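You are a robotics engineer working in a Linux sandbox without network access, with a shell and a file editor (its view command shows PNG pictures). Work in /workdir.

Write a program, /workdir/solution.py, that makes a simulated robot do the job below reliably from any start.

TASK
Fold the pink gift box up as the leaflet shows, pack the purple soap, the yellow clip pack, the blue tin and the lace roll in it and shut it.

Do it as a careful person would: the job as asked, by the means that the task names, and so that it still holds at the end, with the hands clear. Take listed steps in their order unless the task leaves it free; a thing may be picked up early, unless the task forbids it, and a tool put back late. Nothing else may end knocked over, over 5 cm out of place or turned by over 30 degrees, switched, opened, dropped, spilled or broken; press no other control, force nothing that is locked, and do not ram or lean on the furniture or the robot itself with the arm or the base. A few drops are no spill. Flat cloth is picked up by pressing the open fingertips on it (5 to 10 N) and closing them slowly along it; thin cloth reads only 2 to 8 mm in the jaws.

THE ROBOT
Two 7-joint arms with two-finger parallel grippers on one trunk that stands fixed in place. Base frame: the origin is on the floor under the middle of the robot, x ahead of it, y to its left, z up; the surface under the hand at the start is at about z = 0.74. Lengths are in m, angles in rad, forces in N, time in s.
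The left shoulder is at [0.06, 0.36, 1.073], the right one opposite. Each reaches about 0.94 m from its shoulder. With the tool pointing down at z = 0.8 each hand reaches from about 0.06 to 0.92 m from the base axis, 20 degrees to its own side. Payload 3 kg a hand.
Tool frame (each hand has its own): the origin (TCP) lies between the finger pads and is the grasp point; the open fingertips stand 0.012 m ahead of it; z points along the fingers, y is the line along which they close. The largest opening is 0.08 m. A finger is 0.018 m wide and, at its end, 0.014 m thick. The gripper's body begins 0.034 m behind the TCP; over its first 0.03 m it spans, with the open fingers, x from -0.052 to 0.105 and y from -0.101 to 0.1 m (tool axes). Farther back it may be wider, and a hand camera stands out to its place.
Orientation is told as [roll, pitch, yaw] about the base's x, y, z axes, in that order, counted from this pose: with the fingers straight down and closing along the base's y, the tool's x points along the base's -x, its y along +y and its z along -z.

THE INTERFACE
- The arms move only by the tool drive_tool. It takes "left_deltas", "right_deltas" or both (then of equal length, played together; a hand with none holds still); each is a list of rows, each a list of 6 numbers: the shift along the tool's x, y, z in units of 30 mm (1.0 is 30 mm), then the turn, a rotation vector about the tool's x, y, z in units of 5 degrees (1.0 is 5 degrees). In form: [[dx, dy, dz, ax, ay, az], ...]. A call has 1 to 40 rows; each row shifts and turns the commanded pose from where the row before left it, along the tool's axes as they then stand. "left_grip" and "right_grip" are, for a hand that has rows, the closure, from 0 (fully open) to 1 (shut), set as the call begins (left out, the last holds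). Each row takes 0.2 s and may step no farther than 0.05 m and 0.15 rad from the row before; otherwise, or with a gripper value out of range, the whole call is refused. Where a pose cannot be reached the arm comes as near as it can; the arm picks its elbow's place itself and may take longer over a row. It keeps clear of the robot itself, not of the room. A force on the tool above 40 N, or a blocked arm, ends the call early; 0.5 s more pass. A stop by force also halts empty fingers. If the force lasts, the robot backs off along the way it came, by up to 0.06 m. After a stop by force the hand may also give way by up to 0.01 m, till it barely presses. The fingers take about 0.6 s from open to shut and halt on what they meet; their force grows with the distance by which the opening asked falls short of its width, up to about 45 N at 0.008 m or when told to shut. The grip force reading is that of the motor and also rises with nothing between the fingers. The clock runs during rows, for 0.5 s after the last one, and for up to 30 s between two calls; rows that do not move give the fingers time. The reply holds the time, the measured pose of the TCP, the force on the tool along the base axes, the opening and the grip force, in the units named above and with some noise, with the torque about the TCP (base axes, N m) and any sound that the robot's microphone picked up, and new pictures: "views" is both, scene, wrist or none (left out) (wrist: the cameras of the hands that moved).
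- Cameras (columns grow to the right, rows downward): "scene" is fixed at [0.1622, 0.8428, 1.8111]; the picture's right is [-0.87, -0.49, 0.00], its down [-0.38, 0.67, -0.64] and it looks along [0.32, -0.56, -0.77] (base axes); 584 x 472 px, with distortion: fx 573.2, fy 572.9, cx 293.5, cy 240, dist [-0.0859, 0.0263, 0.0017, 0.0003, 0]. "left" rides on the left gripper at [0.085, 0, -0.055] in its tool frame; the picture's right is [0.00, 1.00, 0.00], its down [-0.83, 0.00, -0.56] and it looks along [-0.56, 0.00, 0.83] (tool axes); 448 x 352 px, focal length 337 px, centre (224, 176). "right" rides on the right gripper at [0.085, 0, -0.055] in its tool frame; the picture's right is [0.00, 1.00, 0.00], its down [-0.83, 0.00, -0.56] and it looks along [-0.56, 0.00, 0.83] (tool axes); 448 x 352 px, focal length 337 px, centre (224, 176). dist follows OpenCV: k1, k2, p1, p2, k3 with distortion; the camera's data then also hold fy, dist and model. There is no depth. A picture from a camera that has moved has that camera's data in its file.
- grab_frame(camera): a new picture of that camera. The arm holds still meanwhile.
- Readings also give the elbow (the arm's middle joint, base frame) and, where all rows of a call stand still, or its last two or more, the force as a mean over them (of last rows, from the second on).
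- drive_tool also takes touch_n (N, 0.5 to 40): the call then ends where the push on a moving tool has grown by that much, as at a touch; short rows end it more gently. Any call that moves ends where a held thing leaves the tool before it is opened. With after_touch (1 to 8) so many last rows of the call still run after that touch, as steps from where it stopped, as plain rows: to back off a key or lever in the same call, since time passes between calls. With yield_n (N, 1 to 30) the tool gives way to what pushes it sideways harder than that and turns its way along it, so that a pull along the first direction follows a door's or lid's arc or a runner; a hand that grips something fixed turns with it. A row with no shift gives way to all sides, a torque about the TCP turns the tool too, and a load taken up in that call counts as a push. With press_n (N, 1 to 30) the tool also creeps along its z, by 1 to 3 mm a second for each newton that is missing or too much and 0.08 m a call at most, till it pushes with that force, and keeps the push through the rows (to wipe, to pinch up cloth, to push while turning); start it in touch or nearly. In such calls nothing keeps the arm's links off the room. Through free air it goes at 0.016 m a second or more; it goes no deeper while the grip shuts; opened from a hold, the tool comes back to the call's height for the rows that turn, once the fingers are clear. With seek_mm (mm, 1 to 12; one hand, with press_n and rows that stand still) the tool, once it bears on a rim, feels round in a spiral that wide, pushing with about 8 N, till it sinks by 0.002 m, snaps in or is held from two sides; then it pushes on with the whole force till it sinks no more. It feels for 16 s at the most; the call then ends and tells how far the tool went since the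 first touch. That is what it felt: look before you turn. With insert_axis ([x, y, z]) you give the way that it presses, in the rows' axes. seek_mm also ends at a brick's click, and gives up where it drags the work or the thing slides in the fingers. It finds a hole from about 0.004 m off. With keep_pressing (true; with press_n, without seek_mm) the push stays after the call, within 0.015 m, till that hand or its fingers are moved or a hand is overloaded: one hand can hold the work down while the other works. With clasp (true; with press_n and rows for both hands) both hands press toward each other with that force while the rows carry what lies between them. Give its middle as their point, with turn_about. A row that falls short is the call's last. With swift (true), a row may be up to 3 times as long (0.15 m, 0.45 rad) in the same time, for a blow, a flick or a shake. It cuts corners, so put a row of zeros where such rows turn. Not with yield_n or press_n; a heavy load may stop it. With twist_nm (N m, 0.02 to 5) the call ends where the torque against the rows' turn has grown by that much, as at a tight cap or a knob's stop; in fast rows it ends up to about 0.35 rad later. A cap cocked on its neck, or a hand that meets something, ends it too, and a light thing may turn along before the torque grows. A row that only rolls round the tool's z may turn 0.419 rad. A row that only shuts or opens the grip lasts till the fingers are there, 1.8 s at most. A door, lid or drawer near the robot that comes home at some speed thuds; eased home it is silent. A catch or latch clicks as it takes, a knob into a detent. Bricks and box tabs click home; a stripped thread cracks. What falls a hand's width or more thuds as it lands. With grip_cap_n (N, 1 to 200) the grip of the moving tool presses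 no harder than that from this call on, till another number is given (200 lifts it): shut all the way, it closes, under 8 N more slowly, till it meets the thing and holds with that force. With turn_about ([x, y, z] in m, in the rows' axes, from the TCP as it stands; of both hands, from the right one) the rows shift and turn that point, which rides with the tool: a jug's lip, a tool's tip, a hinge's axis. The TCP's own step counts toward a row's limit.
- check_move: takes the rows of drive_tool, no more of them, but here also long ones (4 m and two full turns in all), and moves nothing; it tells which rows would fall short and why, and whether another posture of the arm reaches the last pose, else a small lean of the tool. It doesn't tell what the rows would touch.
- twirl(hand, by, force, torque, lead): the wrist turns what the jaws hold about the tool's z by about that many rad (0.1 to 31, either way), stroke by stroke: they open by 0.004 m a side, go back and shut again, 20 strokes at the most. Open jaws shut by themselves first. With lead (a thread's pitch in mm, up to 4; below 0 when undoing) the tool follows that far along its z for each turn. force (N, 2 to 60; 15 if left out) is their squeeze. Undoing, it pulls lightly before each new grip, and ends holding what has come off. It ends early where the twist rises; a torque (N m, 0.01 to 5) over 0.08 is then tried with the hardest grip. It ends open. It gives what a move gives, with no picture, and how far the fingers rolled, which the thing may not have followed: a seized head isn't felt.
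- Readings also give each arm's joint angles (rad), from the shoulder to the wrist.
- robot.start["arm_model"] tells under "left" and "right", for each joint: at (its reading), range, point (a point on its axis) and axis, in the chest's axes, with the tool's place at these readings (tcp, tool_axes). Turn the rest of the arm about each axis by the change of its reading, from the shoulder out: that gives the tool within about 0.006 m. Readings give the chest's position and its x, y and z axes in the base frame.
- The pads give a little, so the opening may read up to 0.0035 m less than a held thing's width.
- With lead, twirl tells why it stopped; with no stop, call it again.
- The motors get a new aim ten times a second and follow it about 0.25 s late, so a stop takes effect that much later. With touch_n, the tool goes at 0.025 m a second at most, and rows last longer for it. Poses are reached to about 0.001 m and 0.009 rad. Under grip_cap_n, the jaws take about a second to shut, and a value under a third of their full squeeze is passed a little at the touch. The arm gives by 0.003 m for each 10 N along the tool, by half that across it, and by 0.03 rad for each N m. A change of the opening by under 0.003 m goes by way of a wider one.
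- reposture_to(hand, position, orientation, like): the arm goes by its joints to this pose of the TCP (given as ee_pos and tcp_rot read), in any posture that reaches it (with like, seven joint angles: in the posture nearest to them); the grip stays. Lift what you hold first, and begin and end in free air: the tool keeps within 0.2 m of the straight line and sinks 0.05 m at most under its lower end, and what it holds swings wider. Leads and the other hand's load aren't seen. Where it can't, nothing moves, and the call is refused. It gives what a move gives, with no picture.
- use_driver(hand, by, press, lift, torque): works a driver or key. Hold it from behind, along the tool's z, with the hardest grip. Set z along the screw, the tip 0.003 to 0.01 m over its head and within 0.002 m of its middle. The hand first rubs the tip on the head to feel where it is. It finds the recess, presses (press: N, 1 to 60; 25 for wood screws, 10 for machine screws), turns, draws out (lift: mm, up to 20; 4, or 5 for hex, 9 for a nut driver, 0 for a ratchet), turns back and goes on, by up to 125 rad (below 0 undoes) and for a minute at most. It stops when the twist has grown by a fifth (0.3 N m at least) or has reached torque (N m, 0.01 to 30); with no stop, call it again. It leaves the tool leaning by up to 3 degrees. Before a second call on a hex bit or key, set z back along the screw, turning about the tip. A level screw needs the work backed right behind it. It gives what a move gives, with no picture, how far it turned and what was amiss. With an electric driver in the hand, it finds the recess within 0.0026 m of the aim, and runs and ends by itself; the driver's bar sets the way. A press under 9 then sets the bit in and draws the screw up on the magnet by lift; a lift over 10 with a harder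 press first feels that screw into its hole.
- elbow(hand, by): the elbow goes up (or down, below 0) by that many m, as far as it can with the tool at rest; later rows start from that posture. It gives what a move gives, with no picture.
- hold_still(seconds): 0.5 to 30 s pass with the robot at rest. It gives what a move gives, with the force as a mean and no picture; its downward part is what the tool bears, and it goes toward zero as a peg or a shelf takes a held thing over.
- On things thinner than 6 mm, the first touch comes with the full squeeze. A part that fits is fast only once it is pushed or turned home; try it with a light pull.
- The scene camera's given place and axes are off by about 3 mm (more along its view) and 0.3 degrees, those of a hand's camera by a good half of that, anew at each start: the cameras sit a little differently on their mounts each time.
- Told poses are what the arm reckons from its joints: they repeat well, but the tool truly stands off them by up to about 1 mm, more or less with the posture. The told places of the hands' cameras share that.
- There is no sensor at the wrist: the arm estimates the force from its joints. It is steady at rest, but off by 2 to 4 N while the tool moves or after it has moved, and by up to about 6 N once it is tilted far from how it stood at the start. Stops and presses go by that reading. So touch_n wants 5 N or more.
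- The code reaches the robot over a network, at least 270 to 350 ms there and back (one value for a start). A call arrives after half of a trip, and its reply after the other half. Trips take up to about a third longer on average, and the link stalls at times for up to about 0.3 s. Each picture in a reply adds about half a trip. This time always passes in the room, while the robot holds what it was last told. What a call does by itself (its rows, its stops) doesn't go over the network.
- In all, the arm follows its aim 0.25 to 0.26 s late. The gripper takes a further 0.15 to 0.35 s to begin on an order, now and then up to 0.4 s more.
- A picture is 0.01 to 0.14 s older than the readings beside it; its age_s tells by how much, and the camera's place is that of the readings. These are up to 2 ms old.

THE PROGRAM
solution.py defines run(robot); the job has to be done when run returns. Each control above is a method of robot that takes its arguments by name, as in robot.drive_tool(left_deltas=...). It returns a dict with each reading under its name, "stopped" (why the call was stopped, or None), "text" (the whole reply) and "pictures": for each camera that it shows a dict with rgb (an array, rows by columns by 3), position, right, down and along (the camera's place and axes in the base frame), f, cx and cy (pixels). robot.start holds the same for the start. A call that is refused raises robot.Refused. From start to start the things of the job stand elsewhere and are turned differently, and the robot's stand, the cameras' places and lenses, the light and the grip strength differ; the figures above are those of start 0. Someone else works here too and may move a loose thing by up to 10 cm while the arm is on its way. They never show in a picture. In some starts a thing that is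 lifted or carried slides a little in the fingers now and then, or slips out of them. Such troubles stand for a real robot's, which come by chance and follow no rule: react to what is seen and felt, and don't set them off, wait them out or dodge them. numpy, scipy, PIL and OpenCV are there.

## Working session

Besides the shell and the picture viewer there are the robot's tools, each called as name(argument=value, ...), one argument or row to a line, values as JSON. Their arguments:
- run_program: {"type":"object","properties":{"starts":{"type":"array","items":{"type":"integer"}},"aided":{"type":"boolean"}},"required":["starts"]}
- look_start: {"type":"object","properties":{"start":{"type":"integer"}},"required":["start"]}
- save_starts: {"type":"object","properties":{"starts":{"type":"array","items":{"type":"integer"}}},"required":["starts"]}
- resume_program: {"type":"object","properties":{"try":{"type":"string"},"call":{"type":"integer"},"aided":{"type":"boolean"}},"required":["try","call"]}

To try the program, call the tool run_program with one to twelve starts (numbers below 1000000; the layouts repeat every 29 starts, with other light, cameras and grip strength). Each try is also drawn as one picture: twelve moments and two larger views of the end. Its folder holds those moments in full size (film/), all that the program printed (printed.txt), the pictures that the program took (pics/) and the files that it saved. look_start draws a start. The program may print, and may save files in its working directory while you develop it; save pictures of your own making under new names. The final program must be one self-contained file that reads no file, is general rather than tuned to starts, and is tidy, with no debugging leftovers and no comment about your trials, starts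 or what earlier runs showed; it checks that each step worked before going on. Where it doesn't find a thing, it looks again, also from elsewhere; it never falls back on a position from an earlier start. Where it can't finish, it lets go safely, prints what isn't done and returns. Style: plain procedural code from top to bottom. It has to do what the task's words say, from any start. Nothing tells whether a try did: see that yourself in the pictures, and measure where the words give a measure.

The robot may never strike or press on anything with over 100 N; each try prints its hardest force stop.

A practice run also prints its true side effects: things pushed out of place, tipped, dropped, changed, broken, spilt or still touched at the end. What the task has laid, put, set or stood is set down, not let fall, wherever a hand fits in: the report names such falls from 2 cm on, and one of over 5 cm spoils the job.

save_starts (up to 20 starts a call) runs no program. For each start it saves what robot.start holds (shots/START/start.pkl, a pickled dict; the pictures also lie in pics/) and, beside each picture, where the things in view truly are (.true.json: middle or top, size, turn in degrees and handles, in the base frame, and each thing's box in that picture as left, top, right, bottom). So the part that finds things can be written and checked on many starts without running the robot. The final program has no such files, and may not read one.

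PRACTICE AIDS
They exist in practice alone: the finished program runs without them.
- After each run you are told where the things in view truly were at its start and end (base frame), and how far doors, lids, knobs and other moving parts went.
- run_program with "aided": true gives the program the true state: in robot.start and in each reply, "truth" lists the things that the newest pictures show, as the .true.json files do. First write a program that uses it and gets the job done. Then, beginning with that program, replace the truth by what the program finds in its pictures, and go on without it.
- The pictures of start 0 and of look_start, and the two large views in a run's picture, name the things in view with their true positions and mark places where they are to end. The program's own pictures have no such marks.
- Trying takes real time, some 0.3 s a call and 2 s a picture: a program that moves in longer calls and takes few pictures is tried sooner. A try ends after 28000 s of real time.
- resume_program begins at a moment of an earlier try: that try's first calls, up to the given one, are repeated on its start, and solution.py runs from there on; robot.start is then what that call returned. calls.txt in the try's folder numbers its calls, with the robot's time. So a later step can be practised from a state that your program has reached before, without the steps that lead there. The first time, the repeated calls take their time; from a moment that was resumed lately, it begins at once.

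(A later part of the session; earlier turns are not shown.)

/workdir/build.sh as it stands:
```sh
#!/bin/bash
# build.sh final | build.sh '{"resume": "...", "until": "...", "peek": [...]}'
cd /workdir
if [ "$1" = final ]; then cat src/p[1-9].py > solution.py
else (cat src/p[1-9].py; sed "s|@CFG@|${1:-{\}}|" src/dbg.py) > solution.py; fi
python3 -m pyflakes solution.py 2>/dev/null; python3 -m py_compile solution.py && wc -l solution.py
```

View /workdir/runs/096_start59/film.png

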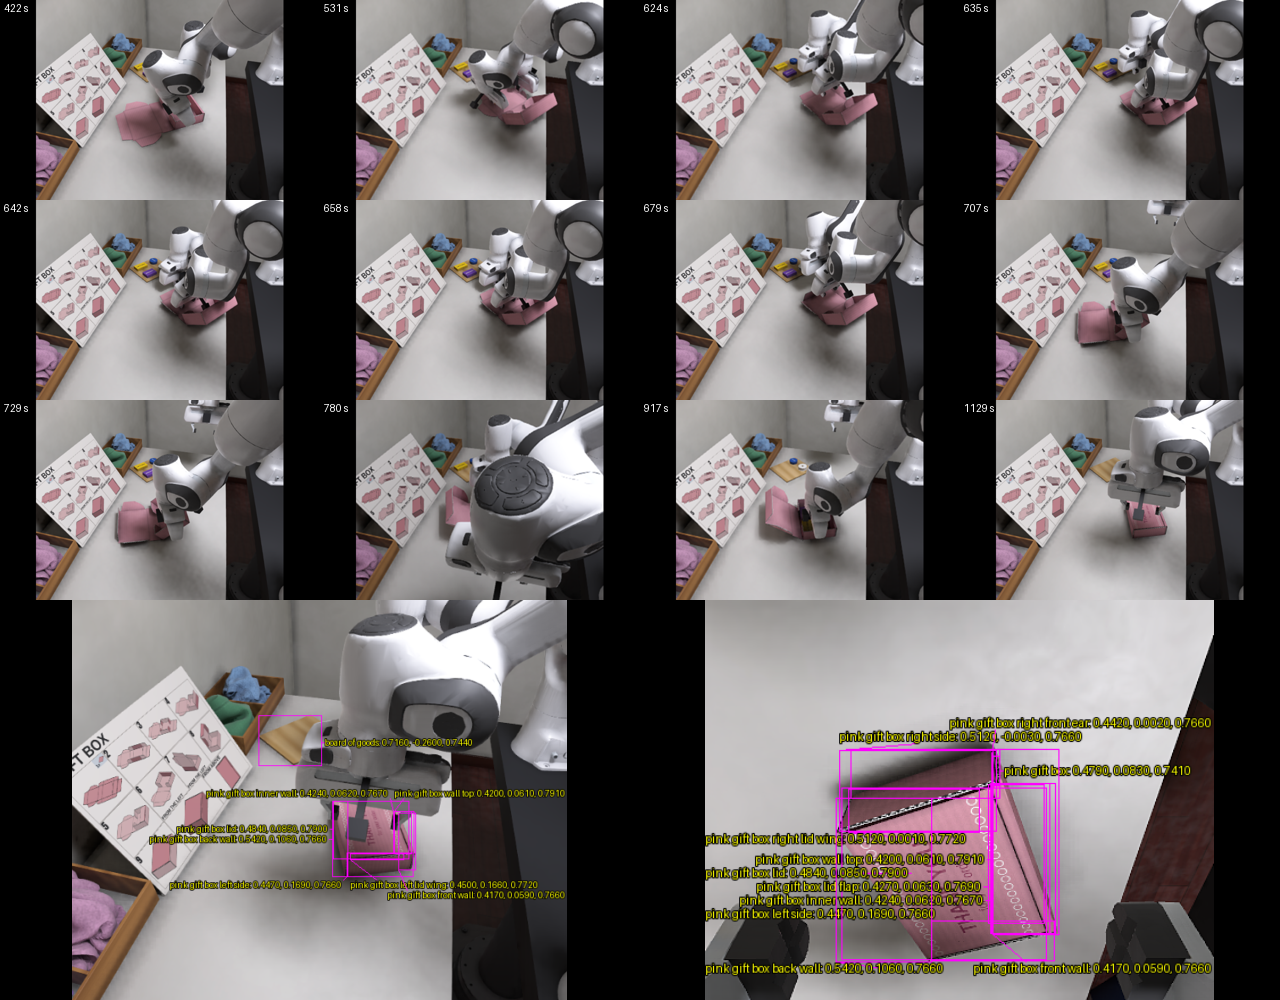

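```bash
cd /workdir && cp -r src old/src_096 && ./build.sh '{"save":0}'
```

```text
1973 solution.py
```

run_program(
  starts=[3,5,7,8,9,12,14,15,20,22,25,27],
  aided=true,
)

```text
start 3: the program ran to its end; ended at 1112 s after 368 calls; force stops 0; side effects: none; picture: runs/097_start3/film.png
truly, at the start (base frame, m): pink gift box middle [0.552, 0.088, 0.741], turned 32.0 degrees; purple soap middle [0.6, -0.355, 0.757], turned -176.0 degrees; pink gift box inside top [0.551, 0.089, 0.743], turned 32.0 degrees; yellow clip pack middle [0.516, -0.36, 0.756], turned -176.0 degrees; blue tin middle [0.51, -0.27, 0.757], turned -176.0 degrees; lace roll middle [0.594, -0.264, 0.757], turned -176.0 degrees; board of goods middle [0.555, -0.315, 0.744], turned -176.0 degrees; pink gift box front wall middle [0.6, 0.01, 0.741], turned to -0.0 degrees (shut 90.0, open 0.0); pink gift box wall top middle [0.615, -0.013, 0.741], turned to -0.0 degrees (shut 90.0, open 0.0); pink gift box inner wall middle [0.629, -0.037, 0.741], turned to -0.0 degrees (shut 90.0, open 0.0); pink gift box right front ear middle [0.699, 0.071, 0.741], turned to -0.0 degrees (shut 90.0, open 0.0); pink gift box left front ear middle [0.502, -0.052, 0.741], turned to -0.0 degrees (shut 90.0, open 0.0); pink gift box right side middle [0.65, 0.149, 0.741], turned to 0.0 degrees (shut 90.0, open 0.0); box leaflet middle [0.869, 0.104, 0.873], turned -88.0 degrees; pink gift box left side middle [0.453, 0.027, 0.741], turned to 0.0 degrees (shut 90.0, open 0.0); pink gift box back wall middle [0.504, 0.166, 0.741], turned to -0.0 degrees (shut 90.0, open 0.0)
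truly, at the end (base frame, m): pink gift box middle [0.468, 0.083, 0.741], turned -71.0 degrees; pink gift box left lid wing middle [0.44, 0.166, 0.772], turned to 87.8 degrees (shut 90.0, open 0.0); pink gift box right lid wing middle [0.498, 0.001, 0.772], turned to 87.7 degrees (shut 90.0, open 0.0); pink gift box left side middle [0.437, 0.169, 0.766], turned to 89.7 degrees (shut 90.0, open 0.0); pink gift box right side middle [0.498, -0.004, 0.766], turned to 89.2 degrees (shut 90.0, open 0.0); pink gift box left back ear middle [0.506, 0.164, 0.766], turned to 90.0 degrees (shut 90.0, open 0.0); pink gift box right front ear middle [0.429, 0.003, 0.766], turned to 89.6 degrees (shut 90.0, open 0.0); pink gift box wall top middle [0.408, 0.062, 0.791], turned to 85.0 degrees (shut 90.0, open 0.0); pink gift box lid middle [0.472, 0.084, 0.79], turned to 90.2 degrees (shut 90.0, open 0.0); pink gift box lid flap middle [0.415, 0.064, 0.769], turned to 91.5 degrees (shut 90.0, open 0.0); pink gift box inner wall middle [0.411, 0.063, 0.767], turned to 94.2 degrees (shut 90.0, open 0.0); pink gift box back wall middle [0.53, 0.105, 0.766], turned to 90.5 degrees (shut 90.0, open 0.0); pink gift box front wall middle [0.405, 0.061, 0.766], turned to 89.4 degrees (shut 90.0, open 0.0); board of goods middle [0.555, -0.315, 0.744], turned -176.0 degrees; box leaflet middle [0.869, 0.104, 0.873], turned -88.0 degrees
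truly, parts that move: pink gift box front wall turns from 90 (shut) to 0 (open) degrees: -0 at the start, -0 to 90.6 on the way, 89.4 at the end; pink gift box wall top turns from 90 (shut) to 0 (open) degrees: -0 at the start, -0 to 98.1 on the way, 85 at the end; pink gift box inner wall turns from 90 (shut) to 0 (open) degrees: -0 at the start, -0 to 109 on the way, 94.2 at the end; pink gift box right front ear turns from 90 (shut) to 0 (open) degrees: -0 at the start, -4.2 to 152.1 on the way, 89.6 at the end; pink gift box left front ear turns from 90 (shut) to 0 (open) degrees: -0 at the start, -0.3 to 151.7 on the way, 89.6 at the end; pink gift box right side turns from 90 (shut) to 0 (open) degrees: 0 at the start, 0 to 136.6 on the way, 89.2 at the end; pink gift box left side turns from 90 (shut) to 0 (open) degrees: 0 at the start, 0 to 134.3 on the way, 89.7 at the end; pink gift box back wall turns from 90 (shut) to 0 (open) degrees: -0 at the start, -0.7 to 90.5 on the way, 90.5 at the end
The box is folded, packed and shut.

start 5: the program ran to its end; ended at 1071 s after 366 calls; force stops 0; side effects: none; picture: runs/097_start5/film.png
truly, at the start (base frame, m): pink gift box middle [0.618, 0.111, 0.741], turned -26.0 degrees; purple soap middle [0.67, -0.258, 0.757], turned 108.0 degrees; pink gift box inside top [0.619, 0.112, 0.743], turned -26.0 degrees; yellow clip pack middle [0.644, -0.178, 0.756], turned 108.0 degrees; blue tin middle [0.731, -0.15, 0.757], turned 108.0 degrees; lace roll middle [0.756, -0.23, 0.757], turned 108.0 degrees; pink gift box left side middle [0.513, 0.161, 0.741], turned to 0.0 degrees (shut 90.0, open 0.0); pink gift box back wall middle [0.657, 0.193, 0.741], turned to -0.0 degrees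 (shut 90.0, open 0.0); pink gift box front wall middle [0.578, 0.029, 0.741], turned to -0.0 degrees (shut 90.0, open 0.0); pink gift box left back ear middle [0.553, 0.243, 0.741], turned to 0.0 degrees (shut 90.0, open 0.0); pink gift box left front ear middle [0.473, 0.078, 0.741], turned to -0.0 degrees (shut 90.0, open 0.0); pink gift box wall top middle [0.566, 0.003, 0.741], turned to -0.0 degrees (shut 90.0, open 0.0); pink gift box right side middle [0.723, 0.061, 0.741], turned to 0.0 degrees (shut 90.0, open 0.0); pink gift box inner wall middle [0.554, -0.021, 0.741], turned to -0.0 degrees (shut 90.0, open 0.0); pink gift box right back ear middle [0.762, 0.142, 0.741], turned to 0.0 degrees (shut 90.0, open 0.0); pink gift box right front ear middle [0.682, -0.023, 0.741], turned to -0.0 degrees (shut 90.0, open 0.0)
truly, at the end (base frame, m): pink gift box middle [0.483, 0.079, 0.741], turned -69.0 degrees; pink gift box left lid wing middle [0.453, 0.161, 0.772], turned to 87.8 degrees (shut 90.0, open 0.0); pink gift box right lid wing middle [0.517, -0.002, 0.772], turned to 87.7 degrees (shut 90.0, open 0.0); pink gift box left side middle [0.45, 0.164, 0.766], turned to 89.8 degrees (shut 90.0, open 0.0); pink gift box right side middle [0.516, -0.007, 0.766], turned to 89.2 degrees (shut 90.0, open 0.0); pink gift box right front ear middle [0.447, -0.002, 0.766], turned to 89.6 degrees (shut 90.0, open 0.0); pink gift box left back ear middle [0.519, 0.162, 0.766], turned to 90.0 degrees (shut 90.0, open 0.0); pink gift box wall top middle [0.424, 0.056, 0.791], turned to 84.9 degrees (shut 90.0, open 0.0); pink gift box lid middle [0.487, 0.081, 0.79], turned to 90.1 degrees (shut 90.0, open 0.0); pink gift box lid flap middle [0.431, 0.059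, 0.769], turned to 91.2 degrees (shut 90.0, open 0.0); pink gift box inner wall middle [0.427, 0.057, 0.767], turned to 94.2 degrees (shut 90.0, open 0.0); pink gift box front wall middle [0.421, 0.055, 0.766], turned to 89.4 degrees (shut 90.0, open 0.0); pink gift box back wall middle [0.545, 0.103, 0.766], turned to 90.5 degrees (shut 90.0, open 0.0); board of goods middle [0.698, -0.205, 0.744], turned 108.0 degrees
truly, parts that move: pink gift box left side turns from 90 (shut) to 0 (open) degrees: 0 at the start, 0 to 135 on the way, 89.8 at the end; pink gift box back wall turns from 90 (shut) to 0 (open) degrees: -0 at the start, -0.6 to 90.5 on the way, 90.5 at the end; pink gift box front wall turns from 90 (shut) to 0 (open) degrees: -0 at the start, -0.1 to 90.6 on the way, 89.4 at the end; pink gift box left back ear turns from 90 (shut) to 0 (open) degrees: 0 at the start, -1.5 to 151.9 on the way, 90 at the end; pink gift box left front ear turns from 90 (shut) to 0 (open) degrees: -0 at the start, -1.5 to 152.1 on the way, 89.6 at the end; pink gift box wall top turns from 90 (shut) to 0 (open) degrees: -0 at the start, -0 to 98.3 on the way, 84.9 at the end; pink gift box right side turns from 90 (shut) to 0 (open) degrees: 0 at the start, 0 to 136.4 on the way, 89.2 at the end; pink gift box inner wall turns from 90 (shut) to 0 (open) degrees: -0 at the start, -0 to 109 on the way, 94.2 at the end
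The box is folded, packed and shut.

start 7: the program ran to its end; ended at 1158 s after 389 calls; force stops 0; side effects: none; picture: runs/097_start7/film.png
truly, at the start (base frame, m): pink gift box middle [0.581, 0.207, 0.741], turned 1.0 degrees; purple soap middle [0.559, -0.118, 0.757], turned 61.0 degrees; pink gift box inside top [0.581, 0.209, 0.743], turned 1.0 degrees; yellow clip pack middle [0.6, -0.045, 0.756], turned 61.0 degrees; blue tin middle [0.68, -0.09, 0.757], turned 61.0 degrees; lace roll middle [0.639, -0.163, 0.757], turned 61.0 degrees; board of goods middle [0.617, -0.103, 0.744], turned 61.0 degrees; pink gift box left side middle [0.464, 0.205, 0.741], turned to 0.0 degrees (shut 90.0, open 0.0); pink gift box left back ear middle [0.463, 0.296, 0.741], turned to 0.0 degrees (shut 90.0, open 0.0); pink gift box left front ear middle [0.466, 0.113, 0.741], turned to -0.0 degrees (shut 90.0, open 0.0); pink gift box back wall middle [0.579, 0.298, 0.741], turned to -0.0 degrees (shut 90.0, open 0.0); pink gift box front wall middle [0.582, 0.116, 0.741], turned to -0.0 degrees (shut 90.0, open 0.0); pink gift box left lid wing middle [0.473, 0.386, 0.741], turned to 0.0 degrees (shut 90.0, open 0.0); pink gift box wall top middle [0.582, 0.088, 0.741], turned to -0.0 degrees (shut 90.0, open 0.0); pink gift box inner wall middle [0.583, 0.06, 0.741], turned to -0.0 degrees (shut 90.0, open 0.0); pink gift box lid middle [0.578, 0.384, 0.741], turned to -0.0 degrees (shut 90.0, open 0.0)
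truly, at the end (base frame, m): pink gift box left lid wing middle [0.459, 0.188, 0.771], turned to 87.8 degrees (shut 90.0, open 0.0); pink gift box right lid wing middle [0.519, 0.022, 0.771], turned to 87.8 degrees (shut 90.0, open 0.0); pink gift box left side middle [0.456, 0.191, 0.766], turned to 89.6 degrees (shut 90.0, open 0.0); pink gift box right side middle [0.518, 0.018, 0.766], turned to 89.3 degrees (shut 90.0, open 0.0); pink gift box left back ear middle [0.525, 0.186, 0.766], turned to 90.0 degrees (shut 90.0, open 0.0); pink gift box right front ear middle [0.449, 0.024, 0.766], turned to 89.6 degrees (shut 90.0, open 0.0); pink gift box wall top middle [0.427, 0.083, 0.791], turned to 84.8 degrees (shut 90.0, open 0.0); pink gift box lid middle [0.492, 0.106, 0.789], turned to 90.5 degrees (shut 90.0, open 0.0); pink gift box lid flap middle [0.435, 0.085, 0.768], turned to 91.1 degrees (shut 90.0, open 0.0); pink gift box inner wall middle [0.431, 0.084, 0.767], turned to 94.3 degrees (shut 90.0, open 0.0); pink gift box front wall middle [0.424, 0.082, 0.766], turned to 89.4 degrees (shut 90.0, open 0.0); pink gift box back wall middle [0.55, 0.127, 0.766], turned to 90.5 degrees (shut 90.0, open 0.0); board of goods middle [0.617, -0.103, 0.744], turned 61.0 degrees
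truly, parts that move: pink gift box left side turns from 90 (shut) to 0 (open) degrees: 0 at the start, 0 to 135.4 on the way, 89.6 at the end; pink gift box left back ear turns from 90 (shut) to 0 (open) degrees: 0 at the start, -2 to 148.7 on the way, 90 at the end; pink gift box left front ear turns from 90 (shut) to 0 (open) degrees: -0 at the start, -2 to 151.5 on the way, 89.6 at the end; pink gift box back wall turns from 90 (shut) to 0 (open) degrees: -0 at the start, -0.6 to 90.5 on the way, 90.5 at the end; pink gift box front wall turns from 90 (shut) to 0 (open) degrees: -0 at the start, -1.9 to 90.6 on the way, 89.4 at the end; pink gift box left lid wing turns from 90 (shut) to 0 (open) degrees: 0 at the start, 0 to 98.2 on the way, 87.8 at the end; pink gift box wall top turns from 90 (shut) to 0 (open) degrees: -0 at the start, -0 to 98.3 on the way, 84.8 at the end; pink gift box inner wall turns from 90 (shut) to 0 (open) degrees: -0 at the start, -0 to 107.6 on the way, 94.3 at the end
The box is folded, packed and shut.

start 8: the program ran to its end; ended at 1228 s after 424 calls; force stops 0; side effects: none; picture: runs/097_start8/film.png
truly, at the start (base frame, m): pink gift box middle [0.422, 0.19, 0.741], turned -63.0 degrees; purple soap middle [0.489, -0.158, 0.757], turned 125.0 degrees; pink gift box inside top [0.424, 0.191, 0.743], turned -63.0 degrees; yellow clip pack middle [0.441, -0.089, 0.756], turned 125.0 degrees; blue tin middle [0.516, -0.037, 0.757], turned 125.0 degrees; lace roll middle [0.564, -0.106, 0.757], turned 125.0 degrees; board of goods middle [0.5, -0.099, 0.744], turned 125.0 degrees; pink gift box left lid wing middle [0.535, 0.366, 0.741], turned to 0.0 degrees (shut 90.0, open 0.0); pink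 gift box lid middle [0.58, 0.271, 0.741], turned to -0.0 degrees (shut 90.0, open 0.0); pink gift box lid flap middle [0.653, 0.308, 0.741], turned to 0.0 degrees (shut 90.0, open 0.0); pink gift box left back ear middle [0.45, 0.335, 0.741], turned to 0.0 degrees (shut 90.0, open 0.0); pink gift box back wall middle [0.503, 0.232, 0.741], turned to -0.0 degrees (shut 90.0, open 0.0); pink gift box right lid wing middle [0.63, 0.178, 0.741], turned to 0.0 degrees (shut 90.0, open 0.0); pink gift box left side middle [0.369, 0.294, 0.741], turned to 0.0 degrees (shut 90.0, open 0.0); pink gift box right back ear middle [0.556, 0.128, 0.741], turned to 0.0 degrees (shut 90.0, open 0.0); pink gift box right front ear middle [0.392, 0.045, 0.741], turned to -0.0 degrees (shut 90.0, open 0.0)
truly, at the end (base frame, m): pink gift box left back ear middle [0.515, 0.228, 0.766], turned to 90.0 degrees (shut 90.0, open 0.0); pink gift box right front ear middle [0.468, 0.055, 0.766], turned to 89.6 degrees (shut 90.0, open 0.0); pink gift box left lid wing middle [0.45, 0.218, 0.771], turned to 87.9 degrees (shut 90.0, open 0.0); pink gift box right lid wing middle [0.537, 0.066, 0.771], turned to 87.8 degrees (shut 90.0, open 0.0); pink gift box left side middle [0.447, 0.22, 0.766], turned to 89.8 degrees (shut 90.0, open 0.0); pink gift box right side middle [0.538, 0.061, 0.766], turned to 89.6 degrees (shut 90.0, open 0.0); pink gift box wall top middle [0.437, 0.109, 0.791], turned to 84.8 degrees (shut 90.0, open 0.0); board of goods middle [0.5, -0.099, 0.744], turned 125.0 degrees; pink gift box lid middle [0.496, 0.143, 0.789], turned to 90.5 degrees (shut 90.0, open 0.0); pink gift box lid flap middle [0.444, 0.113, 0.768], turned to 91.6 degrees (shut 90.0, open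 0.0); pink gift box back wall middle [0.55, 0.174, 0.766], turned to 90.5 degrees (shut 90.0, open 0.0); pink gift box inner wall middle [0.44, 0.111, 0.767], turned to 94.4 degrees (shut 90.0, open 0.0); pink gift box front wall middle [0.434, 0.108, 0.766], turned to 89.4 degrees (shut 90.0, open 0.0); box leaflet middle [0.88, 0.144, 0.873], turned -91.0 degrees
truly, parts that move: pink gift box left lid wing turns from 90 (shut) to 0 (open) degrees: 0 at the start, 0 to 99.7 on the way, 87.9 at the end; pink gift box lid turns from 90 (shut) to 0 (open) degrees: -0 at the start, -0.3 to 90.5 on the way, 90.5 at the end; pink gift box lid flap turns from 90 (shut) to 0 (open) degrees: 0 at the start, 0 to 154.1 on the way, 91.6 at the end; pink gift box left back ear turns from 90 (shut) to 0 (open) degrees: 0 at the start, -1.9 to 149.5 on the way, 90 at the end; pink gift box back wall turns from 90 (shut) to 0 (open) degrees: -0 at the start, -0.6 to 90.5 on the way, 90.5 at the end; pink gift box right lid wing turns from 90 (shut) to 0 (open) degrees: 0 at the start, 0 to 95.2 on the way, 87.8 at the end; pink gift box left side turns from 90 (shut) to 0 (open) degrees: 0 at the start, -0.1 to 135.3 on the way, 89.8 at the end; pink gift box right back ear turns from 90 (shut) to 0 (open) degrees: 0 at the start, -2.6 to 149.5 on the way, 89.5 at the end
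The box is folded, packed and shut.

start 9: the program ran to its end; ended at 1120 s after 386 calls; force stops 0; side effects: none; picture: runs/097_start9/film.png
truly, at the start (base frame, m): pink gift box middle [0.546, 0.177, 0.741], turned 119.0 degrees; purple soap middle [0.493, -0.081, 0.757], turned -30.0 degrees; pink gift box inside top [0.545, 0.176, 0.743], turned 119.0 degrees; yellow clip pack middle [0.565, -0.123, 0.756], turned -30.0 degrees; blue tin middle [0.52, -0.202, 0.757], turned -30.0 degrees; lace roll middle [0.447, -0.16, 0.757], turned -30.0 degrees; pink gift box back wall middle [0.467, 0.133, 0.741], turned to -0.0 degrees (shut 90.0, open 0.0); pink gift box left side middle [0.603, 0.076, 0.741], turned to -0.0 degrees (shut 90.0, open 0.0); pink gift box left back ear middle [0.523, 0.032, 0.741], turned to 0.0 degrees (shut 90.0, open 0.0); pink gift box front wall middle [0.626, 0.221, 0.741], turned to -0.0 degrees (shut 90.0, open 0.0); pink gift box right side middle [0.49, 0.278, 0.741], turned to 0.0 degrees (shut 90.0, open 0.0); pink gift box wall top middle [0.65, 0.235, 0.741], turned to -0.0 degrees (shut 90.0, open 0.0); pink gift box left front ear middle [0.683, 0.121, 0.741], turned to -0.0 degrees (shut 90.0, open 0.0); pink gift box right back ear middle [0.411, 0.234, 0.741], turned to 0.0 degrees (shut 90.0, open 0.0); pink gift box lid middle [0.391, 0.091, 0.741], turned to -0.0 degrees (shut 90.0, open 0.0); pink gift box inner wall middle [0.674, 0.248, 0.741], turned to 0.0 degrees (shut 90.0, open 0.0)
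truly, at the end (base frame, m): pink gift box middle [0.509, 0.142, 0.741], turned -62.0 degrees; pink gift box right front ear middle [0.483, 0.056, 0.766], turned to 89.6 degrees (shut 90.0, open 0.0); pink gift box left back ear middle [0.533, 0.228, 0.766], turned to 90.6 degrees (shut 90.0, open 0.0); pink gift box left lid wing middle [0.468, 0.22, 0.772], turned to 87.8 degrees (shut 90.0, open 0.0); pink gift box right lid wing middle [0.552, 0.065, 0.772], turned to 87.7 degrees (shut 90.0, open 0.0); pink gift box right side middle [0.552, 0.061, 0.766], turned to 89.2 degrees (shut 90.0, open 0.0); pink gift box left side middle [0.465, 0.222, 0.766], turned to 89.4 degrees (shut 90.0, open 0.0); pink gift box wall top middle [0.453, 0.111, 0.791], turned to 84.6 degrees (shut 90.0, open 0.0); pink gift box lid middle [0.513, 0.144, 0.79], turned to 90.1 degrees (shut 90.0, open 0.0); pink gift box lid flap middle [0.46, 0.115, 0.769], turned to 92.2 degrees (shut 90.0, open 0.0); board of goods middle [0.507, -0.139, 0.744], turned -30.0 degrees; pink gift box inner wall middle [0.456, 0.113, 0.767], turned to 94.5 degrees (shut 90.0, open 0.0); pink gift box front wall middle [0.45, 0.11, 0.766], turned to 89.4 degrees (shut 90.0, open 0.0); pink gift box back wall middle [0.567, 0.173, 0.766], turned to 90.5 degrees (shut 90.0, open 0.0)
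truly, parts that move: pink gift box back wall turns from 90 (shut) to 0 (open) degrees: -0 at the start, -0.6 to 90.5 on the way, 90.5 at the end; pink gift box left side turns from 90 (shut) to 0 (open) degrees: -0 at the start, -0.1 to 134.6 on the way, 89.4 at the end; pink gift box left back ear turns from 90 (shut) to 0 (open) degrees: 0 at the start, -0.7 to 153.6 on the way, 90.6 at the end; pink gift box front wall turns from 90 (shut) to 0 (open) degrees: -0 at the start, -0 to 90.6 on the way, 89.4 at the end; pink gift box right side turns from 90 (shut) to 0 (open) degrees: 0 at the start, 0 to 134.4 on the way, 89.2 at the end; pink gift box wall top turns from 90 (shut) to 0 (open) degrees: -0 at the start, -0 to 98.3 on the way, 84.6 at the end; pink gift box left front ear turns from 90 (shut) to 0 (open) degrees: -0 at the start, -0.7 to 151.6 on the way, 89.6 at the end; pink gift box right back ear turns from 90 (shut) to 0 (open) degrees: 0 at the start, -0.7 to 148.2 on the way, 89.5 at the end
The box is folded, packed and shut.

start 12: the program ran to its end; ended at 1268 s after 433 calls; force stops 0; side effects: none; picture: runs/097_start12/film.png
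truly, at the start (base frame, m): pink gift box middle [0.436, 0.156, 0.741], turned -88.0 degrees; purple soap middle [0.55, -0.137, 0.757], turned 55.0 degrees; pink gift box inside top [0.438, 0.156, 0.743], turned -88.0 degrees; yellow clip pack middle [0.599, -0.068, 0.756], turned 55.0 degrees; blue tin middle [0.673, -0.121, 0.757], turned 55.0 degrees; lace roll middle [0.625, -0.189, 0.757], turned 55.0 degrees; board of goods middle [0.61, -0.127, 0.744], turned 55.0 degrees; pink gift box back wall middle [0.528, 0.159, 0.741], turned to -0.0 degrees (shut 90.0, open 0.0); pink gift box left side middle [0.432, 0.272, 0.741], turned to 0.0 degrees (shut 90.0, open 0.0); pink gift box left back ear middle [0.523, 0.275, 0.741], turned to 0.0 degrees (shut 90.0, open 0.0); pink gift box front wall middle [0.345, 0.153, 0.741], turned to -0.0 degrees (shut 90.0, open 0.0); pink gift box lid middle [0.614, 0.162, 0.741], turned to -0.0 degrees (shut 90.0, open 0.0); pink gift box left front ear middle [0.34, 0.268, 0.741], turned to -0.0 degrees (shut 90.0, open 0.0); pink gift box left lid wing middle [0.613, 0.267, 0.741], turned to 0.0 degrees (shut 90.0, open 0.0); pink gift box right side middle [0.44, 0.04, 0.741], turned to 0.0 degrees (shut 90.0, open 0.0); pink gift box wall top middle [0.317, 0.152, 0.741], turned to -0.0 degrees (shut 90.0, open 0.0)
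truly, at the end (base frame, m): pink gift box middle [0.456, 0.086, 0.741], turned -71.0 degrees; pink gift box left lid wing middle [0.429, 0.17, 0.772], turned to 87.7 degrees (shut 90.0, open 0.0); pink gift box right lid wing middle [0.486, 0.004, 0.772], turned to 87.7 degrees (shut 90.0, open 0.0); pink gift box left side middle [0.426, 0.173, 0.766], turned to 89.2 degrees (shut 90.0, open 0.0); pink gift box right side middle [0.485, -0.001, 0.766], turned to 89.2 degrees (shut 90.0, open 0.0); pink gift box left back ear middle [0.495, 0.167, 0.766], turned to 90.0 degrees (shut 90.0, open 0.0); pink gift box right front ear middle [0.416, 0.006, 0.766], turned to 89.6 degrees (shut 90.0, open 0.0); pink gift box wall top middle [0.395, 0.066, 0.791], turned to 84.3 degrees (shut 90.0, open 0.0); pink gift box lid middle [0.46, 0.088, 0.79], turned to 90.2 degrees (shut 90.0, open 0.0); pink gift box lid flap middle [0.402, 0.068, 0.769], turned to 91.4 degrees (shut 90.0, open 0.0); pink gift box inner wall middle [0.399, 0.067, 0.767], turned to 94.9 degrees (shut 90.0, open 0.0); pink gift box front wall middle [0.392, 0.065, 0.766], turned to 89.4 degrees (shut 90.0, open 0.0); pink gift box back wall middle [0.518, 0.107, 0.766], turned to 90.5 degrees (shut 90.0, open 0.0); board of goods middle [0.61, -0.127, 0.744], turned 55.0 degrees; box leaflet middle [0.876, 0.19, 0.873], turned -87.0 degrees
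truly, parts that move: pink gift box back wall turns from 90 (shut) to 0 (open) degrees: -0 at the start, -0.6 to 90.5 on the way, 90.5 at the end; pink gift box left side turns from 90 (shut) to 0 (open) degrees: 0 at the start, 0 to 135 on the way, 89.2 at the end; pink gift box left back ear turns from 90 (shut) to 0 (open) degrees: 0 at the start, -1.4 to 152 on the way, 90 at the end; pink gift box front wall turns from 90 (shut) to 0 (open) degrees: -0 at the start, -0.1 to 90.5 on the way, 89.4 at the end; pink gift box lid turns from 90 (shut) to 0 (open) degrees: -0 at the start, -0.2 to 90.2 on the way, 90.2 at the end; pink gift box left front ear turns from 90 (shut) to 0 (open) degrees: -0 at the start, -1.5 to 151.4 on the way, 89.6 at the end; pink gift box left lid wing turns from 90 (shut) to 0 (open) degrees: 0 at the start, 0 to 96.8 on the way, 87.7 at the end; pink gift box right side turns from 90 (shut) to 0 (open) degrees: 0 at the start, 0 to 135.8 on the way, 89.2 at the end
purple soap: a finger came down on something
The box is folded, packed and shut.

start 14: the program ran to its end; ended at 1214 s after 403 calls; force stops 0; side effects: none; picture: runs/097_start14/film.png
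truly, at the start (base frame, m): pink gift box middle [0.483, 0.289, 0.741], turned 13.0 degrees; purple soap middle [0.627, -0.072, 0.757], turned 70.0 degrees; pink gift box inside top [0.483, 0.29, 0.743], turned 13.0 degrees; yellow clip pack middle [0.656, 0.007, 0.756], turned 70.0 degrees; blue tin middle [0.741, -0.025, 0.757], turned 70.0 degrees; lace roll middle [0.712, -0.104, 0.757], turned 70.0 degrees; pink gift box right back ear middle [0.577, 0.403, 0.741], turned to 0.0 degrees (shut 90.0, open 0.0); pink gift box back wall middle [0.463, 0.378, 0.741], turned to -0.0 degrees (shut 90.0, open 0.0); pink gift box right side middle [0.597, 0.314, 0.741], turned to 0.0 degrees (shut 90.0, open 0.0); pink gift box right lid wing middle [0.547, 0.488, 0.741], turned to 0.0 degrees (shut 90.0, open 0.0); pink gift box lid middle [0.445, 0.462, 0.741], turned to -0.0 degrees (shut 90.0, open 0.0); pink gift box right front ear middle [0.617, 0.224, 0.741], turned to -0.0 degrees (shut 90.0, open 0.0); pink gift box front wall middle [0.503, 0.2, 0.741], turned to -0.0 degrees (shut 90.0, open 0.0); pink gift box wall top middle [0.509, 0.172, 0.741], turned to -0.0 degrees (shut 90.0, open 0.0); pink gift box left back ear middle [0.35, 0.352, 0.741], turned to 0.0 degrees (shut 90.0, open 0.0); pink gift box left side middle [0.37, 0.263, 0.741], turned to 0.0 degrees (shut 90.0, open 0.0)
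truly, at the end (base frame, m): pink gift box middle [0.51, 0.123, 0.741], turned -61.0 degrees; pink gift box left back ear middle [0.534, 0.21, 0.766], turned to 90.0 degrees (shut 90.0, open 0.0); pink gift box right front ear middle [0.484, 0.038, 0.766], turned to 89.6 degrees (shut 90.0, open 0.0); pink gift box left lid wing middle [0.469, 0.201, 0.772], turned to 87.8 degrees (shut 90.0, open 0.0); pink gift box right lid wing middle [0.554, 0.047, 0.772], turned to 87.7 degrees (shut 90.0, open 0.0); pink gift box left side middle [0.465, 0.203, 0.766], turned to 89.5 degrees (shut 90.0, open 0.0); pink gift box right side middle [0.554, 0.043, 0.766], turned to 89.2 degrees (shut 90.0, open 0.0); pink gift box wall top middle [0.454, 0.092, 0.791], turned to 84.0 degrees (shut 90.0, open 0.0); pink gift box lid middle [0.514, 0.125, 0.79], turned to 89.9 degrees (shut 90.0, open 0.0); pink gift box lid flap middle [0.461, 0.096, 0.769], turned to 91.9 degrees (shut 90.0, open 0.0); pink gift box inner wall middle [0.457, 0.094, 0.767], turned to 95.1 degrees (shut 90.0, open 0.0); pink gift box front wall middle [0.451, 0.091, 0.766], turned to 89.4 degrees (shut 90.0, open 0.0); pink gift box back wall middle [0.568, 0.155, 0.766], turned to 90.5 degrees (shut 90.0, open 0.0); board of goods middle [0.682, -0.048, 0.744], turned 70.0 degrees; box leaflet middle [0.918, 0.233, 0.873], turned -90.0 degrees
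truly, parts that move: pink gift box right back ear turns from 90 (shut) to 0 (open) degrees: 0 at the start, -2.5 to 150.6 on the way, 89.5 at the end; pink gift box back wall turns from 90 (shut) to 0 (open) degrees: -0 at the start, -0.5 to 90.5 on the way, 90.5 at the end; pink gift box right side turns from 90 (shut) to 0 (open) degrees: 0 at the start, 0 to 135.7 on the way, 89.2 at the end; pink gift box right lid wing turns from 90 (shut) to 0 (open) degrees: 0 at the start, -0.1 to 96.2 on the way, 87.7 at the end; pink gift box lid turns from 90 (shut) to 0 (open) degrees: -0 at the start, -0.4 to 89.9 on the way, 89.9 at the end; pink gift box right front ear turns from 90 (shut) to 0 (open) degrees: -0 at the start, -2.5 to 152.1 on the way, 89.6 at the end; pink gift box front wall turns from 90 (shut) to 0 (open) degrees: -0 at the start, -0.2 to 90.5 on the way, 89.4 at the end; pink gift box wall top turns from 90 (shut) to 0 (open) degrees: -0 at the start, -0 to 98.1 on the way, 84 at the end
The box is folded, packed and shut.

start 15: the program ran to its end; ended at 1209 s after 414 calls; force stops 0; side effects: none; picture: runs/097_start15/film.png
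truly, at the start (base frame, m): pink gift box middle [0.602, 0.225, 0.741], turned -49.0 degrees; purple soap middle [0.64, 0.004, 0.757], turned -61.0 degrees; pink gift box inside top [0.603, 0.226, 0.743], turned -49.0 degrees; yellow clip pack middle [0.681, -0.07, 0.756], turned -61.0 degrees; blue tin middle [0.601, -0.114, 0.757], turned -61.0 degrees; lace roll middle [0.561, -0.04, 0.757], turned -61.0 degrees; board of goods middle [0.623, -0.054, 0.744], turned -61.0 degrees; pink gift box left back ear middle [0.594, 0.372, 0.741], turned to 0.0 degrees (shut 90.0, open 0.0); pink gift box left side middle [0.525, 0.313, 0.741], turned to 0.0 degrees (shut 90.0, open 0.0); pink gift box back wall middle [0.671, 0.285, 0.741], turned to -0.0 degrees (shut 90.0, open 0.0); pink gift box left lid wing middle [0.669, 0.422, 0.741], turned to 0.0 degrees (shut 90.0, open 0.0); pink gift box lid middle [0.735, 0.341, 0.741], turned to -0.0 degrees (shut 90.0, open 0.0); pink gift box left front ear middle [0.456, 0.252, 0.741], turned to -0.0 degrees (shut 90.0, open 0.0); pink gift box front wall middle [0.533, 0.165, 0.741], turned to -0.0 degrees (shut 90.0, open 0.0); pink gift box right back ear middle [0.746, 0.197, 0.741], turned to 0.0 degrees (shut 90.0, open 0.0); pink gift box wall top middle [0.512, 0.147, 0.741], turned to -0.0 degrees (shut 90.0, open 0.0)
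truly, at the end (base frame, m): pink gift box middle [0.513, 0.117, 0.741], turned -59.0 degrees; pink gift box left back ear middle [0.534, 0.205, 0.766], turned to 90.0 degrees (shut 90.0, open 0.0); pink gift box right front ear middle [0.49, 0.031, 0.766], turned to 89.6 degrees (shut 90.0, open 0.0); pink gift box left lid wing middle [0.469, 0.194, 0.771], turned to 87.9 degrees (shut 90.0, open 0.0); pink gift box right lid wing middle [0.559, 0.043, 0.771], turned to 87.7 degrees (shut 90.0, open 0.0); pink gift box left side middle [0.466, 0.196, 0.766], turned to 89.9 degrees (shut 90.0, open 0.0); pink gift box right side middle [0.56, 0.038, 0.766], turned to 89.2 degrees (shut 90.0, open 0.0); pink gift box wall top middle [0.458, 0.085, 0.791], turned to 85.2 degrees (shut 90.0, open 0.0); pink gift box lid middle [0.517, 0.12, 0.79], turned to 90.3 degrees (shut 90.0, open 0.0); pink gift box lid flap middle [0.465, 0.089, 0.769], turned to 92.0 degrees (shut 90.0, open 0.0); pink gift box back wall middle [0.57, 0.151, 0.766], turned to 90.5 degrees (shut 90.0, open 0.0); pink gift box front wall middle [0.455, 0.083, 0.766], turned to 89.4 degrees (shut 90.0, open 0.0); pink gift box inner wall middle [0.461, 0.087, 0.767], turned to 93.9 degrees (shut 90.0, open 0.0); board of goods middle [0.623, -0.054, 0.744], turned -61.0 degrees
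truly, parts that move: pink gift box left back ear turns from 90 (shut) to 0 (open) degrees: 0 at the start, -0.5 to 149.5 on the way, 90 at the end; pink gift box left side turns from 90 (shut) to 0 (open) degrees: 0 at the start, 0 to 134.4 on the way, 89.9 at the end; pink gift box back wall turns from 90 (shut) to 0 (open) degrees: -0 at the start, -0.6 to 90.5 on the way, 90.5 at the end; pink gift box left lid wing turns from 90 (shut) to 0 (open) degrees: 0 at the start, 0 to 99 on the way, 87.9 at the end; pink gift box lid turns from 90 (shut) to 0 (open) degrees: -0 at the start, -0.1 to 90.3 on the way, 90.3 at the end; pink gift box left front ear turns from 90 (shut) to 0 (open) degrees: -0 at the start, -0.5 to 152.1 on the way, 89.6 at the end; pink gift box front wall turns from 90 (shut) to 0 (open) degrees: -0 at the start, -0.3 to 90.5 on the way, 89.4 at the end; pink gift box right back ear turns from 90 (shut) to 0 (open) degrees: 0 at the start, -3.6 to 149.3 on the way, 90 at the end
right wing: the box is not where it was
The box is folded, packed and shut.

start 20: the program ran to its end; ended at 1231 s after 426 calls; force stops 0; side effects: none; picture: runs/097_start20/film.png
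truly, at the start (base frame, m): pink gift box middle [0.507, 0.323, 0.741], turned 51.0 degrees; purple soap middle [0.521, -0.179, 0.757], turned -161.0 degrees; pink gift box inside top [0.505, 0.324, 0.743], turned 51.0 degrees; yellow clip pack middle [0.442, -0.206, 0.756], turned -161.0 degrees; blue tin middle [0.412, -0.12, 0.757], turned -161.0 degrees; lace roll middle [0.492, -0.093, 0.757], turned -161.0 degrees; pink gift box left side middle [0.433, 0.233, 0.741], turned to 0.0 degrees (shut 90.0, open 0.0); board of goods middle [0.468, -0.152, 0.744], turned -161.0 degrees; pink gift box left front ear middle [0.505, 0.174, 0.741], turned to -0.0 degrees (shut 90.0, open 0.0); pink gift box left back ear middle [0.363, 0.29, 0.741], turned to 0.0 degrees (shut 90.0, open 0.0); pink gift box front wall middle [0.577, 0.265, 0.741], turned to -0.0 degrees (shut 90.0, open 0.0); pink gift box back wall middle [0.436, 0.38, 0.741], turned to -0.0 degrees (shut 90.0, open 0.0); pink gift box wall top middle [0.599, 0.247, 0.741], turned to -0.0 degrees (shut 90.0, open 0.0); pink gift box inner wall middle [0.62, 0.23, 0.741], turned to -0.0 degrees (shut 90.0, open 0.0); pink gift box left lid wing middle [0.301, 0.355, 0.741], turned to 0.0 degrees (shut 90.0, open 0.0); pink gift box lid middle [0.37, 0.435, 0.741], turned to -0.0 degrees (shut 90.0, open 0.0)
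truly, at the end (base frame, m): pink gift box left lid wing middle [0.432, 0.162, 0.771], turned to 87.8 degrees (shut 90.0, open 0.0); pink gift box right lid wing middle [0.492, -0.003, 0.771], turned to 87.7 degrees (shut 90.0, open 0.0); pink gift box left side middle [0.429, 0.165, 0.766], turned to 89.7 degrees (shut 90.0, open 0.0); pink gift box right side middle [0.492, -0.008, 0.766], turned to 89.3 degrees (shut 90.0, open 0.0); pink gift box left back ear middle [0.497, 0.161, 0.766], turned to 90.0 degrees (shut 90.0, open 0.0); pink gift box right front ear middle [0.422, -0.002, 0.766], turned to 89.6 degrees (shut 90.0, open 0.0); board of goods middle [0.468, -0.152, 0.744], turned -161.0 degrees; pink gift box wall top middle [0.4, 0.057, 0.791], turned to 84.0 degrees (shut 90.0, open 0.0); pink gift box lid middle [0.464, 0.08, 0.789], turned to 90.5 degrees (shut 90.0, open 0.0); pink gift box lid flap middle [0.407, 0.059, 0.768], turned to 90.8 degrees (shut 90.0, open 0.0); pink gift box back wall middle [0.523, 0.101, 0.766], turned to 90.5 degrees (shut 90.0, open 0.0); pink gift box inner wall middle [0.404, 0.058, 0.767], turned to 95.1 degrees (shut 90.0, open 0.0); pink gift box front wall middle [0.397, 0.056, 0.766], turned to 89.4 degrees (shut 90.0, open 0.0); box leaflet middle [0.866, 0.238, 0.873], turned -91.0 degrees
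truly, parts that move: pink gift box left side turns from 90 (shut) to 0 (open) degrees: 0 at the start, 0 to 134.7 on the way, 89.7 at the end; pink gift box left front ear turns from 90 (shut) to 0 (open) degrees: -0 at the start, -0.9 to 151.8 on the way, 89.6 at the end; pink gift box left back ear turns from 90 (shut) to 0 (open) degrees: 0 at the start, -0.9 to 149.8 on the way, 90 at the end; pink gift box front wall turns from 90 (shut) to 0 (open) degrees: -0 at the start, -0.2 to 90.5 on the way, 89.4 at the end; pink gift box back wall turns from 90 (shut) to 0 (open) degrees: -0 at the start, -0.7 to 90.5 on the way, 90.5 at the end; pink gift box wall top turns from 90 (shut) to 0 (open) degrees: -0 at the start, -0 to 97.5 on the way, 84 at the end; pink gift box inner wall turns from 90 (shut) to 0 (open) degrees: -0 at the start, -0 to 108.4 on the way, 95.1 at the end; pink gift box left lid wing turns from 90 (shut) to 0 (open) degrees: 0 at the start, 0 to 99 on the way, 87.8 at the end
blue tin: the jaws did not close on it squarely
The box is folded, packed and shut.

start 22: the program ran to its end; ended at 1204 s after 419 calls; force stops 1, the hardest at 40 N; side effects: none; picture: runs/097_start22/film.png
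truly, at the start (base frame, m): pink gift box middle [0.644, 0.156, 0.741], turned -30.0 degrees; purple soap middle [0.64, -0.241, 0.757], turned 173.0 degrees; pink gift box inside top [0.644, 0.157, 0.743], turned -30.0 degrees; yellow clip pack middle [0.557, -0.231, 0.756], turned 173.0 degrees; blue tin middle [0.568, -0.141, 0.757], turned 173.0 degrees; lace roll middle [0.651, -0.151, 0.757], turned 173.0 degrees; pink gift box left side middle [0.543, 0.213, 0.741], turned to 0.0 degrees (shut 90.0, open 0.0); pink gift box left front ear middle [0.497, 0.132, 0.741], turned to -0.0 degrees (shut 90.0, open 0.0); board of goods middle [0.603, -0.193, 0.744], turned 173.0 degrees; pink gift box front wall middle [0.599, 0.076, 0.741], turned to -0.0 degrees (shut 90.0, open 0.0); pink gift box wall top middle [0.585, 0.052, 0.741], turned to -0.0 degrees (shut 90.0, open 0.0); pink gift box left back ear middle [0.587, 0.292, 0.741], turned to 0.0 degrees (shut 90.0, open 0.0); pink gift box inner wall middle [0.571, 0.028, 0.741], turned to -0.0 degrees (shut 90.0, open 0.0); pink gift box back wall middle [0.689, 0.235, 0.741], turned to -0.0 degrees (shut 90.0, open 0.0); pink gift box right side middle [0.745, 0.098, 0.741], turned to 0.0 degrees (shut 90.0, open 0.0); pink gift box right front ear middle [0.699, 0.018, 0.741], turned to -0.0 degrees (shut 90.0, open 0.0)
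truly, at the end (base frame, m): pink gift box left lid wing middle [0.45, 0.166, 0.771], turned to 87.9 degrees (shut 90.0, open 0.0); pink gift box right lid wing middle [0.509, 0.0, 0.771], turned to 87.8 degrees (shut 90.0, open 0.0); pink gift box left side middle [0.447, 0.168, 0.766], turned to 90.3 degrees (shut 90.0, open 0.0); pink gift box right side middle [0.508, -0.004, 0.766], turned to 89.5 degrees (shut 90.0, open 0.0); pink gift box right front ear middle [0.439, 0.002, 0.766], turned to 89.6 degrees (shut 90.0, open 0.0); pink gift box left back ear middle [0.516, 0.163, 0.766], turned to 90.0 degrees (shut 90.0, open 0.0); pink gift box wall top middle [0.418, 0.061, 0.791], turned to 80.1 degrees (shut 90.0, open 0.0); pink gift box lid middle [0.482, 0.084, 0.79], turned to 90.3 degrees (shut 90.0, open 0.0); pink gift box lid flap middle [0.425, 0.064, 0.769], turned to 91.5 degrees (shut 90.0, open 0.0); pink gift box inner wall middle [0.421, 0.062, 0.768], turned to 98.9 degrees (shut 90.0, open 0.0); pink gift box front wall middle [0.415, 0.06, 0.766], turned to 89.5 degrees (shut 90.0, open 0.0); pink gift box back wall middle [0.54, 0.104, 0.766], turned to 90.5 degrees (shut 90.0, open 0.0); board of goods middle [0.604, -0.193, 0.744], turned 173.0 degrees
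truly, parts that move: pink gift box left side turns from 90 (shut) to 0 (open) degrees: 0 at the start, 0 to 134 on the way, 90.3 at the end; pink gift box left front ear turns from 90 (shut) to 0 (open) degrees: -0 at the start, -0 to 151.7 on the way, 89.6 at the end; pink gift box front wall turns from 90 (shut) to 0 (open) degrees: -0 at the start, -0.1 to 91.3 on the way, 89.5 at the end; pink gift box wall top turns from 90 (shut) to 0 (open) degrees: -0 at the start, -1.9 to 83.1 on the way, 80.1 at the end; pink gift box left back ear turns from 90 (shut) to 0 (open) degrees: 0 at the start, 0 to 152.3 on the way, 90 at the end; pink gift box inner wall turns from 90 (shut) to 0 (open) degrees: -0 at the start, -2.4 to 124 on the way, 98.9 at the end; pink gift box back wall turns from 90 (shut) to 0 (open) degrees: -0 at the start, -0.7 to 90.5 on the way, 90.5 at the end; pink gift box right side turns from 90 (shut) to 0 (open) degrees: 0 at the start, 0 to 135.2 on the way, 89.5 at the end
front wall: stopped in row 3 (left hand): the force on the tool passed its limit at 40 N (the readings are from after the stop); the commanded pose is now the measured one
The box is folded, packed and shut.

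start 25: the program ran to its end; ended at 1205 s after 409 calls; force stops 0; side effects: none; picture: runs/097_start25/film.png
truly, at the start (base frame, m): pink gift box middle [0.451, 0.18, 0.741], turned -32.0 degrees; purple soap middle [0.503, -0.074, 0.757], turned -46.0 degrees; pink gift box inside top [0.452, 0.182, 0.743], turned -32.0 degrees; yellow clip pack middle [0.561, -0.135, 0.756], turned -46.0 degrees; blue tin middle [0.495, -0.197, 0.757], turned -46.0 degrees; lace roll middle [0.437, -0.137, 0.757], turned -46.0 degrees; pink gift box back wall middle [0.499, 0.258, 0.741], turned to -0.0 degrees (shut 90.0, open 0.0); pink gift box right side middle [0.55, 0.119, 0.741], turned to 0.0 degrees (shut 90.0, open 0.0); pink gift box right back ear middle [0.598, 0.197, 0.741], turned to 0.0 degrees (shut 90.0, open 0.0); pink gift box left side middle [0.352, 0.241, 0.741], turned to -0.0 degrees (shut 90.0, open 0.0); pink gift box left back ear middle [0.4, 0.318, 0.741], turned to 0.0 degrees (shut 90.0, open 0.0); pink gift box lid middle [0.544, 0.331, 0.741], turned to -0.0 degrees (shut 90.0, open 0.0); board of goods middle [0.501, -0.134, 0.744], turned -46.0 degrees; pink gift box front wall middle [0.403, 0.102, 0.741], turned to -0.0 degrees (shut 90.0, open 0.0); pink gift box wall top middle [0.389, 0.079, 0.741], turned to -0.0 degrees (shut 90.0, open 0.0); pink gift box right lid wing middle [0.635, 0.279, 0.741], turned to 0.0 degrees (shut 90.0, open 0.0)
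truly, at the end (base frame, m): pink gift box middle [0.484, 0.104, 0.741], turned -70.0 degrees; pink gift box left lid wing middle [0.456, 0.187, 0.772], turned to 87.8 degrees (shut 90.0, open 0.0); pink gift box right lid wing middle [0.515, 0.022, 0.772], turned to 87.7 degrees (shut 90.0, open 0.0); pink gift box left side middle [0.453, 0.19, 0.766], turned to 89.4 degrees (shut 90.0, open 0.0); pink gift box right side middle [0.515, 0.018, 0.766], turned to 89.2 degrees (shut 90.0, open 0.0); pink gift box left back ear middle [0.522, 0.186, 0.766], turned to 90.0 degrees (shut 90.0, open 0.0); pink gift box right front ear middle [0.445, 0.024, 0.766], turned to 89.6 degrees (shut 90.0, open 0.0); board of goods middle [0.501, -0.134, 0.744], turned -46.0 degrees; pink gift box wall top middle [0.424, 0.083, 0.791], turned to 85.0 degrees (shut 90.0, open 0.0); pink gift box lid middle [0.488, 0.106, 0.79], turned to 90.2 degrees (shut 90.0, open 0.0); pink gift box lid flap middle [0.431, 0.085, 0.769], turned to 92.1 degrees (shut 90.0, open 0.0); pink gift box inner wall middle [0.427, 0.084, 0.767], turned to 94.2 degrees (shut 90.0, open 0.0); pink gift box back wall middle [0.546, 0.126, 0.766], turned to 90.5 degrees (shut 90.0, open 0.0); pink gift box front wall middle [0.421, 0.082, 0.766], turned to 89.4 degrees (shut 90.0, open 0.0)
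truly, parts that move: pink gift box back wall turns from 90 (shut) to 0 (open) degrees: -0 at the start, -0.7 to 90.5 on the way, 90.5 at the end; pink gift box right side turns from 90 (shut) to 0 (open) degrees: 0 at the start, 0 to 135.1 on the way, 89.2 at the end; pink gift box right back ear turns from 90 (shut) to 0 (open) degrees: 0 at the start, -1.6 to 149.9 on the way, 90 at the end; pink gift box left side turns from 90 (shut) to 0 (open) degrees: -0 at the start, -0.1 to 135.5 on the way, 89.4 at the end; pink gift box left back ear turns from 90 (shut) to 0 (open) degrees: 0 at the start, -2.2 to 150 on the way, 90 at the end; pink gift box lid turns from 90 (shut) to 0 (open) degrees: -0 at the start, -0.2 to 90.2 on the way, 90.2 at the end; pink gift box front wall turns from 90 (shut) to 0 (open) degrees: -0 at the start, -0 to 90.5 on the way, 89.4 at the end; pink gift box wall top turns from 90 (shut) to 0 (open) degrees: -0 at the start, -0 to 98.2 on the way, 85 at the end
on the way to a look: the left arm fell short
right wing: the box is not where it was
The box is folded, packed and shut.

start 27: the program ran to its end; ended at 1186 s after 400 calls; force stops 0; side effects: none; picture: runs/097_start27/film.png
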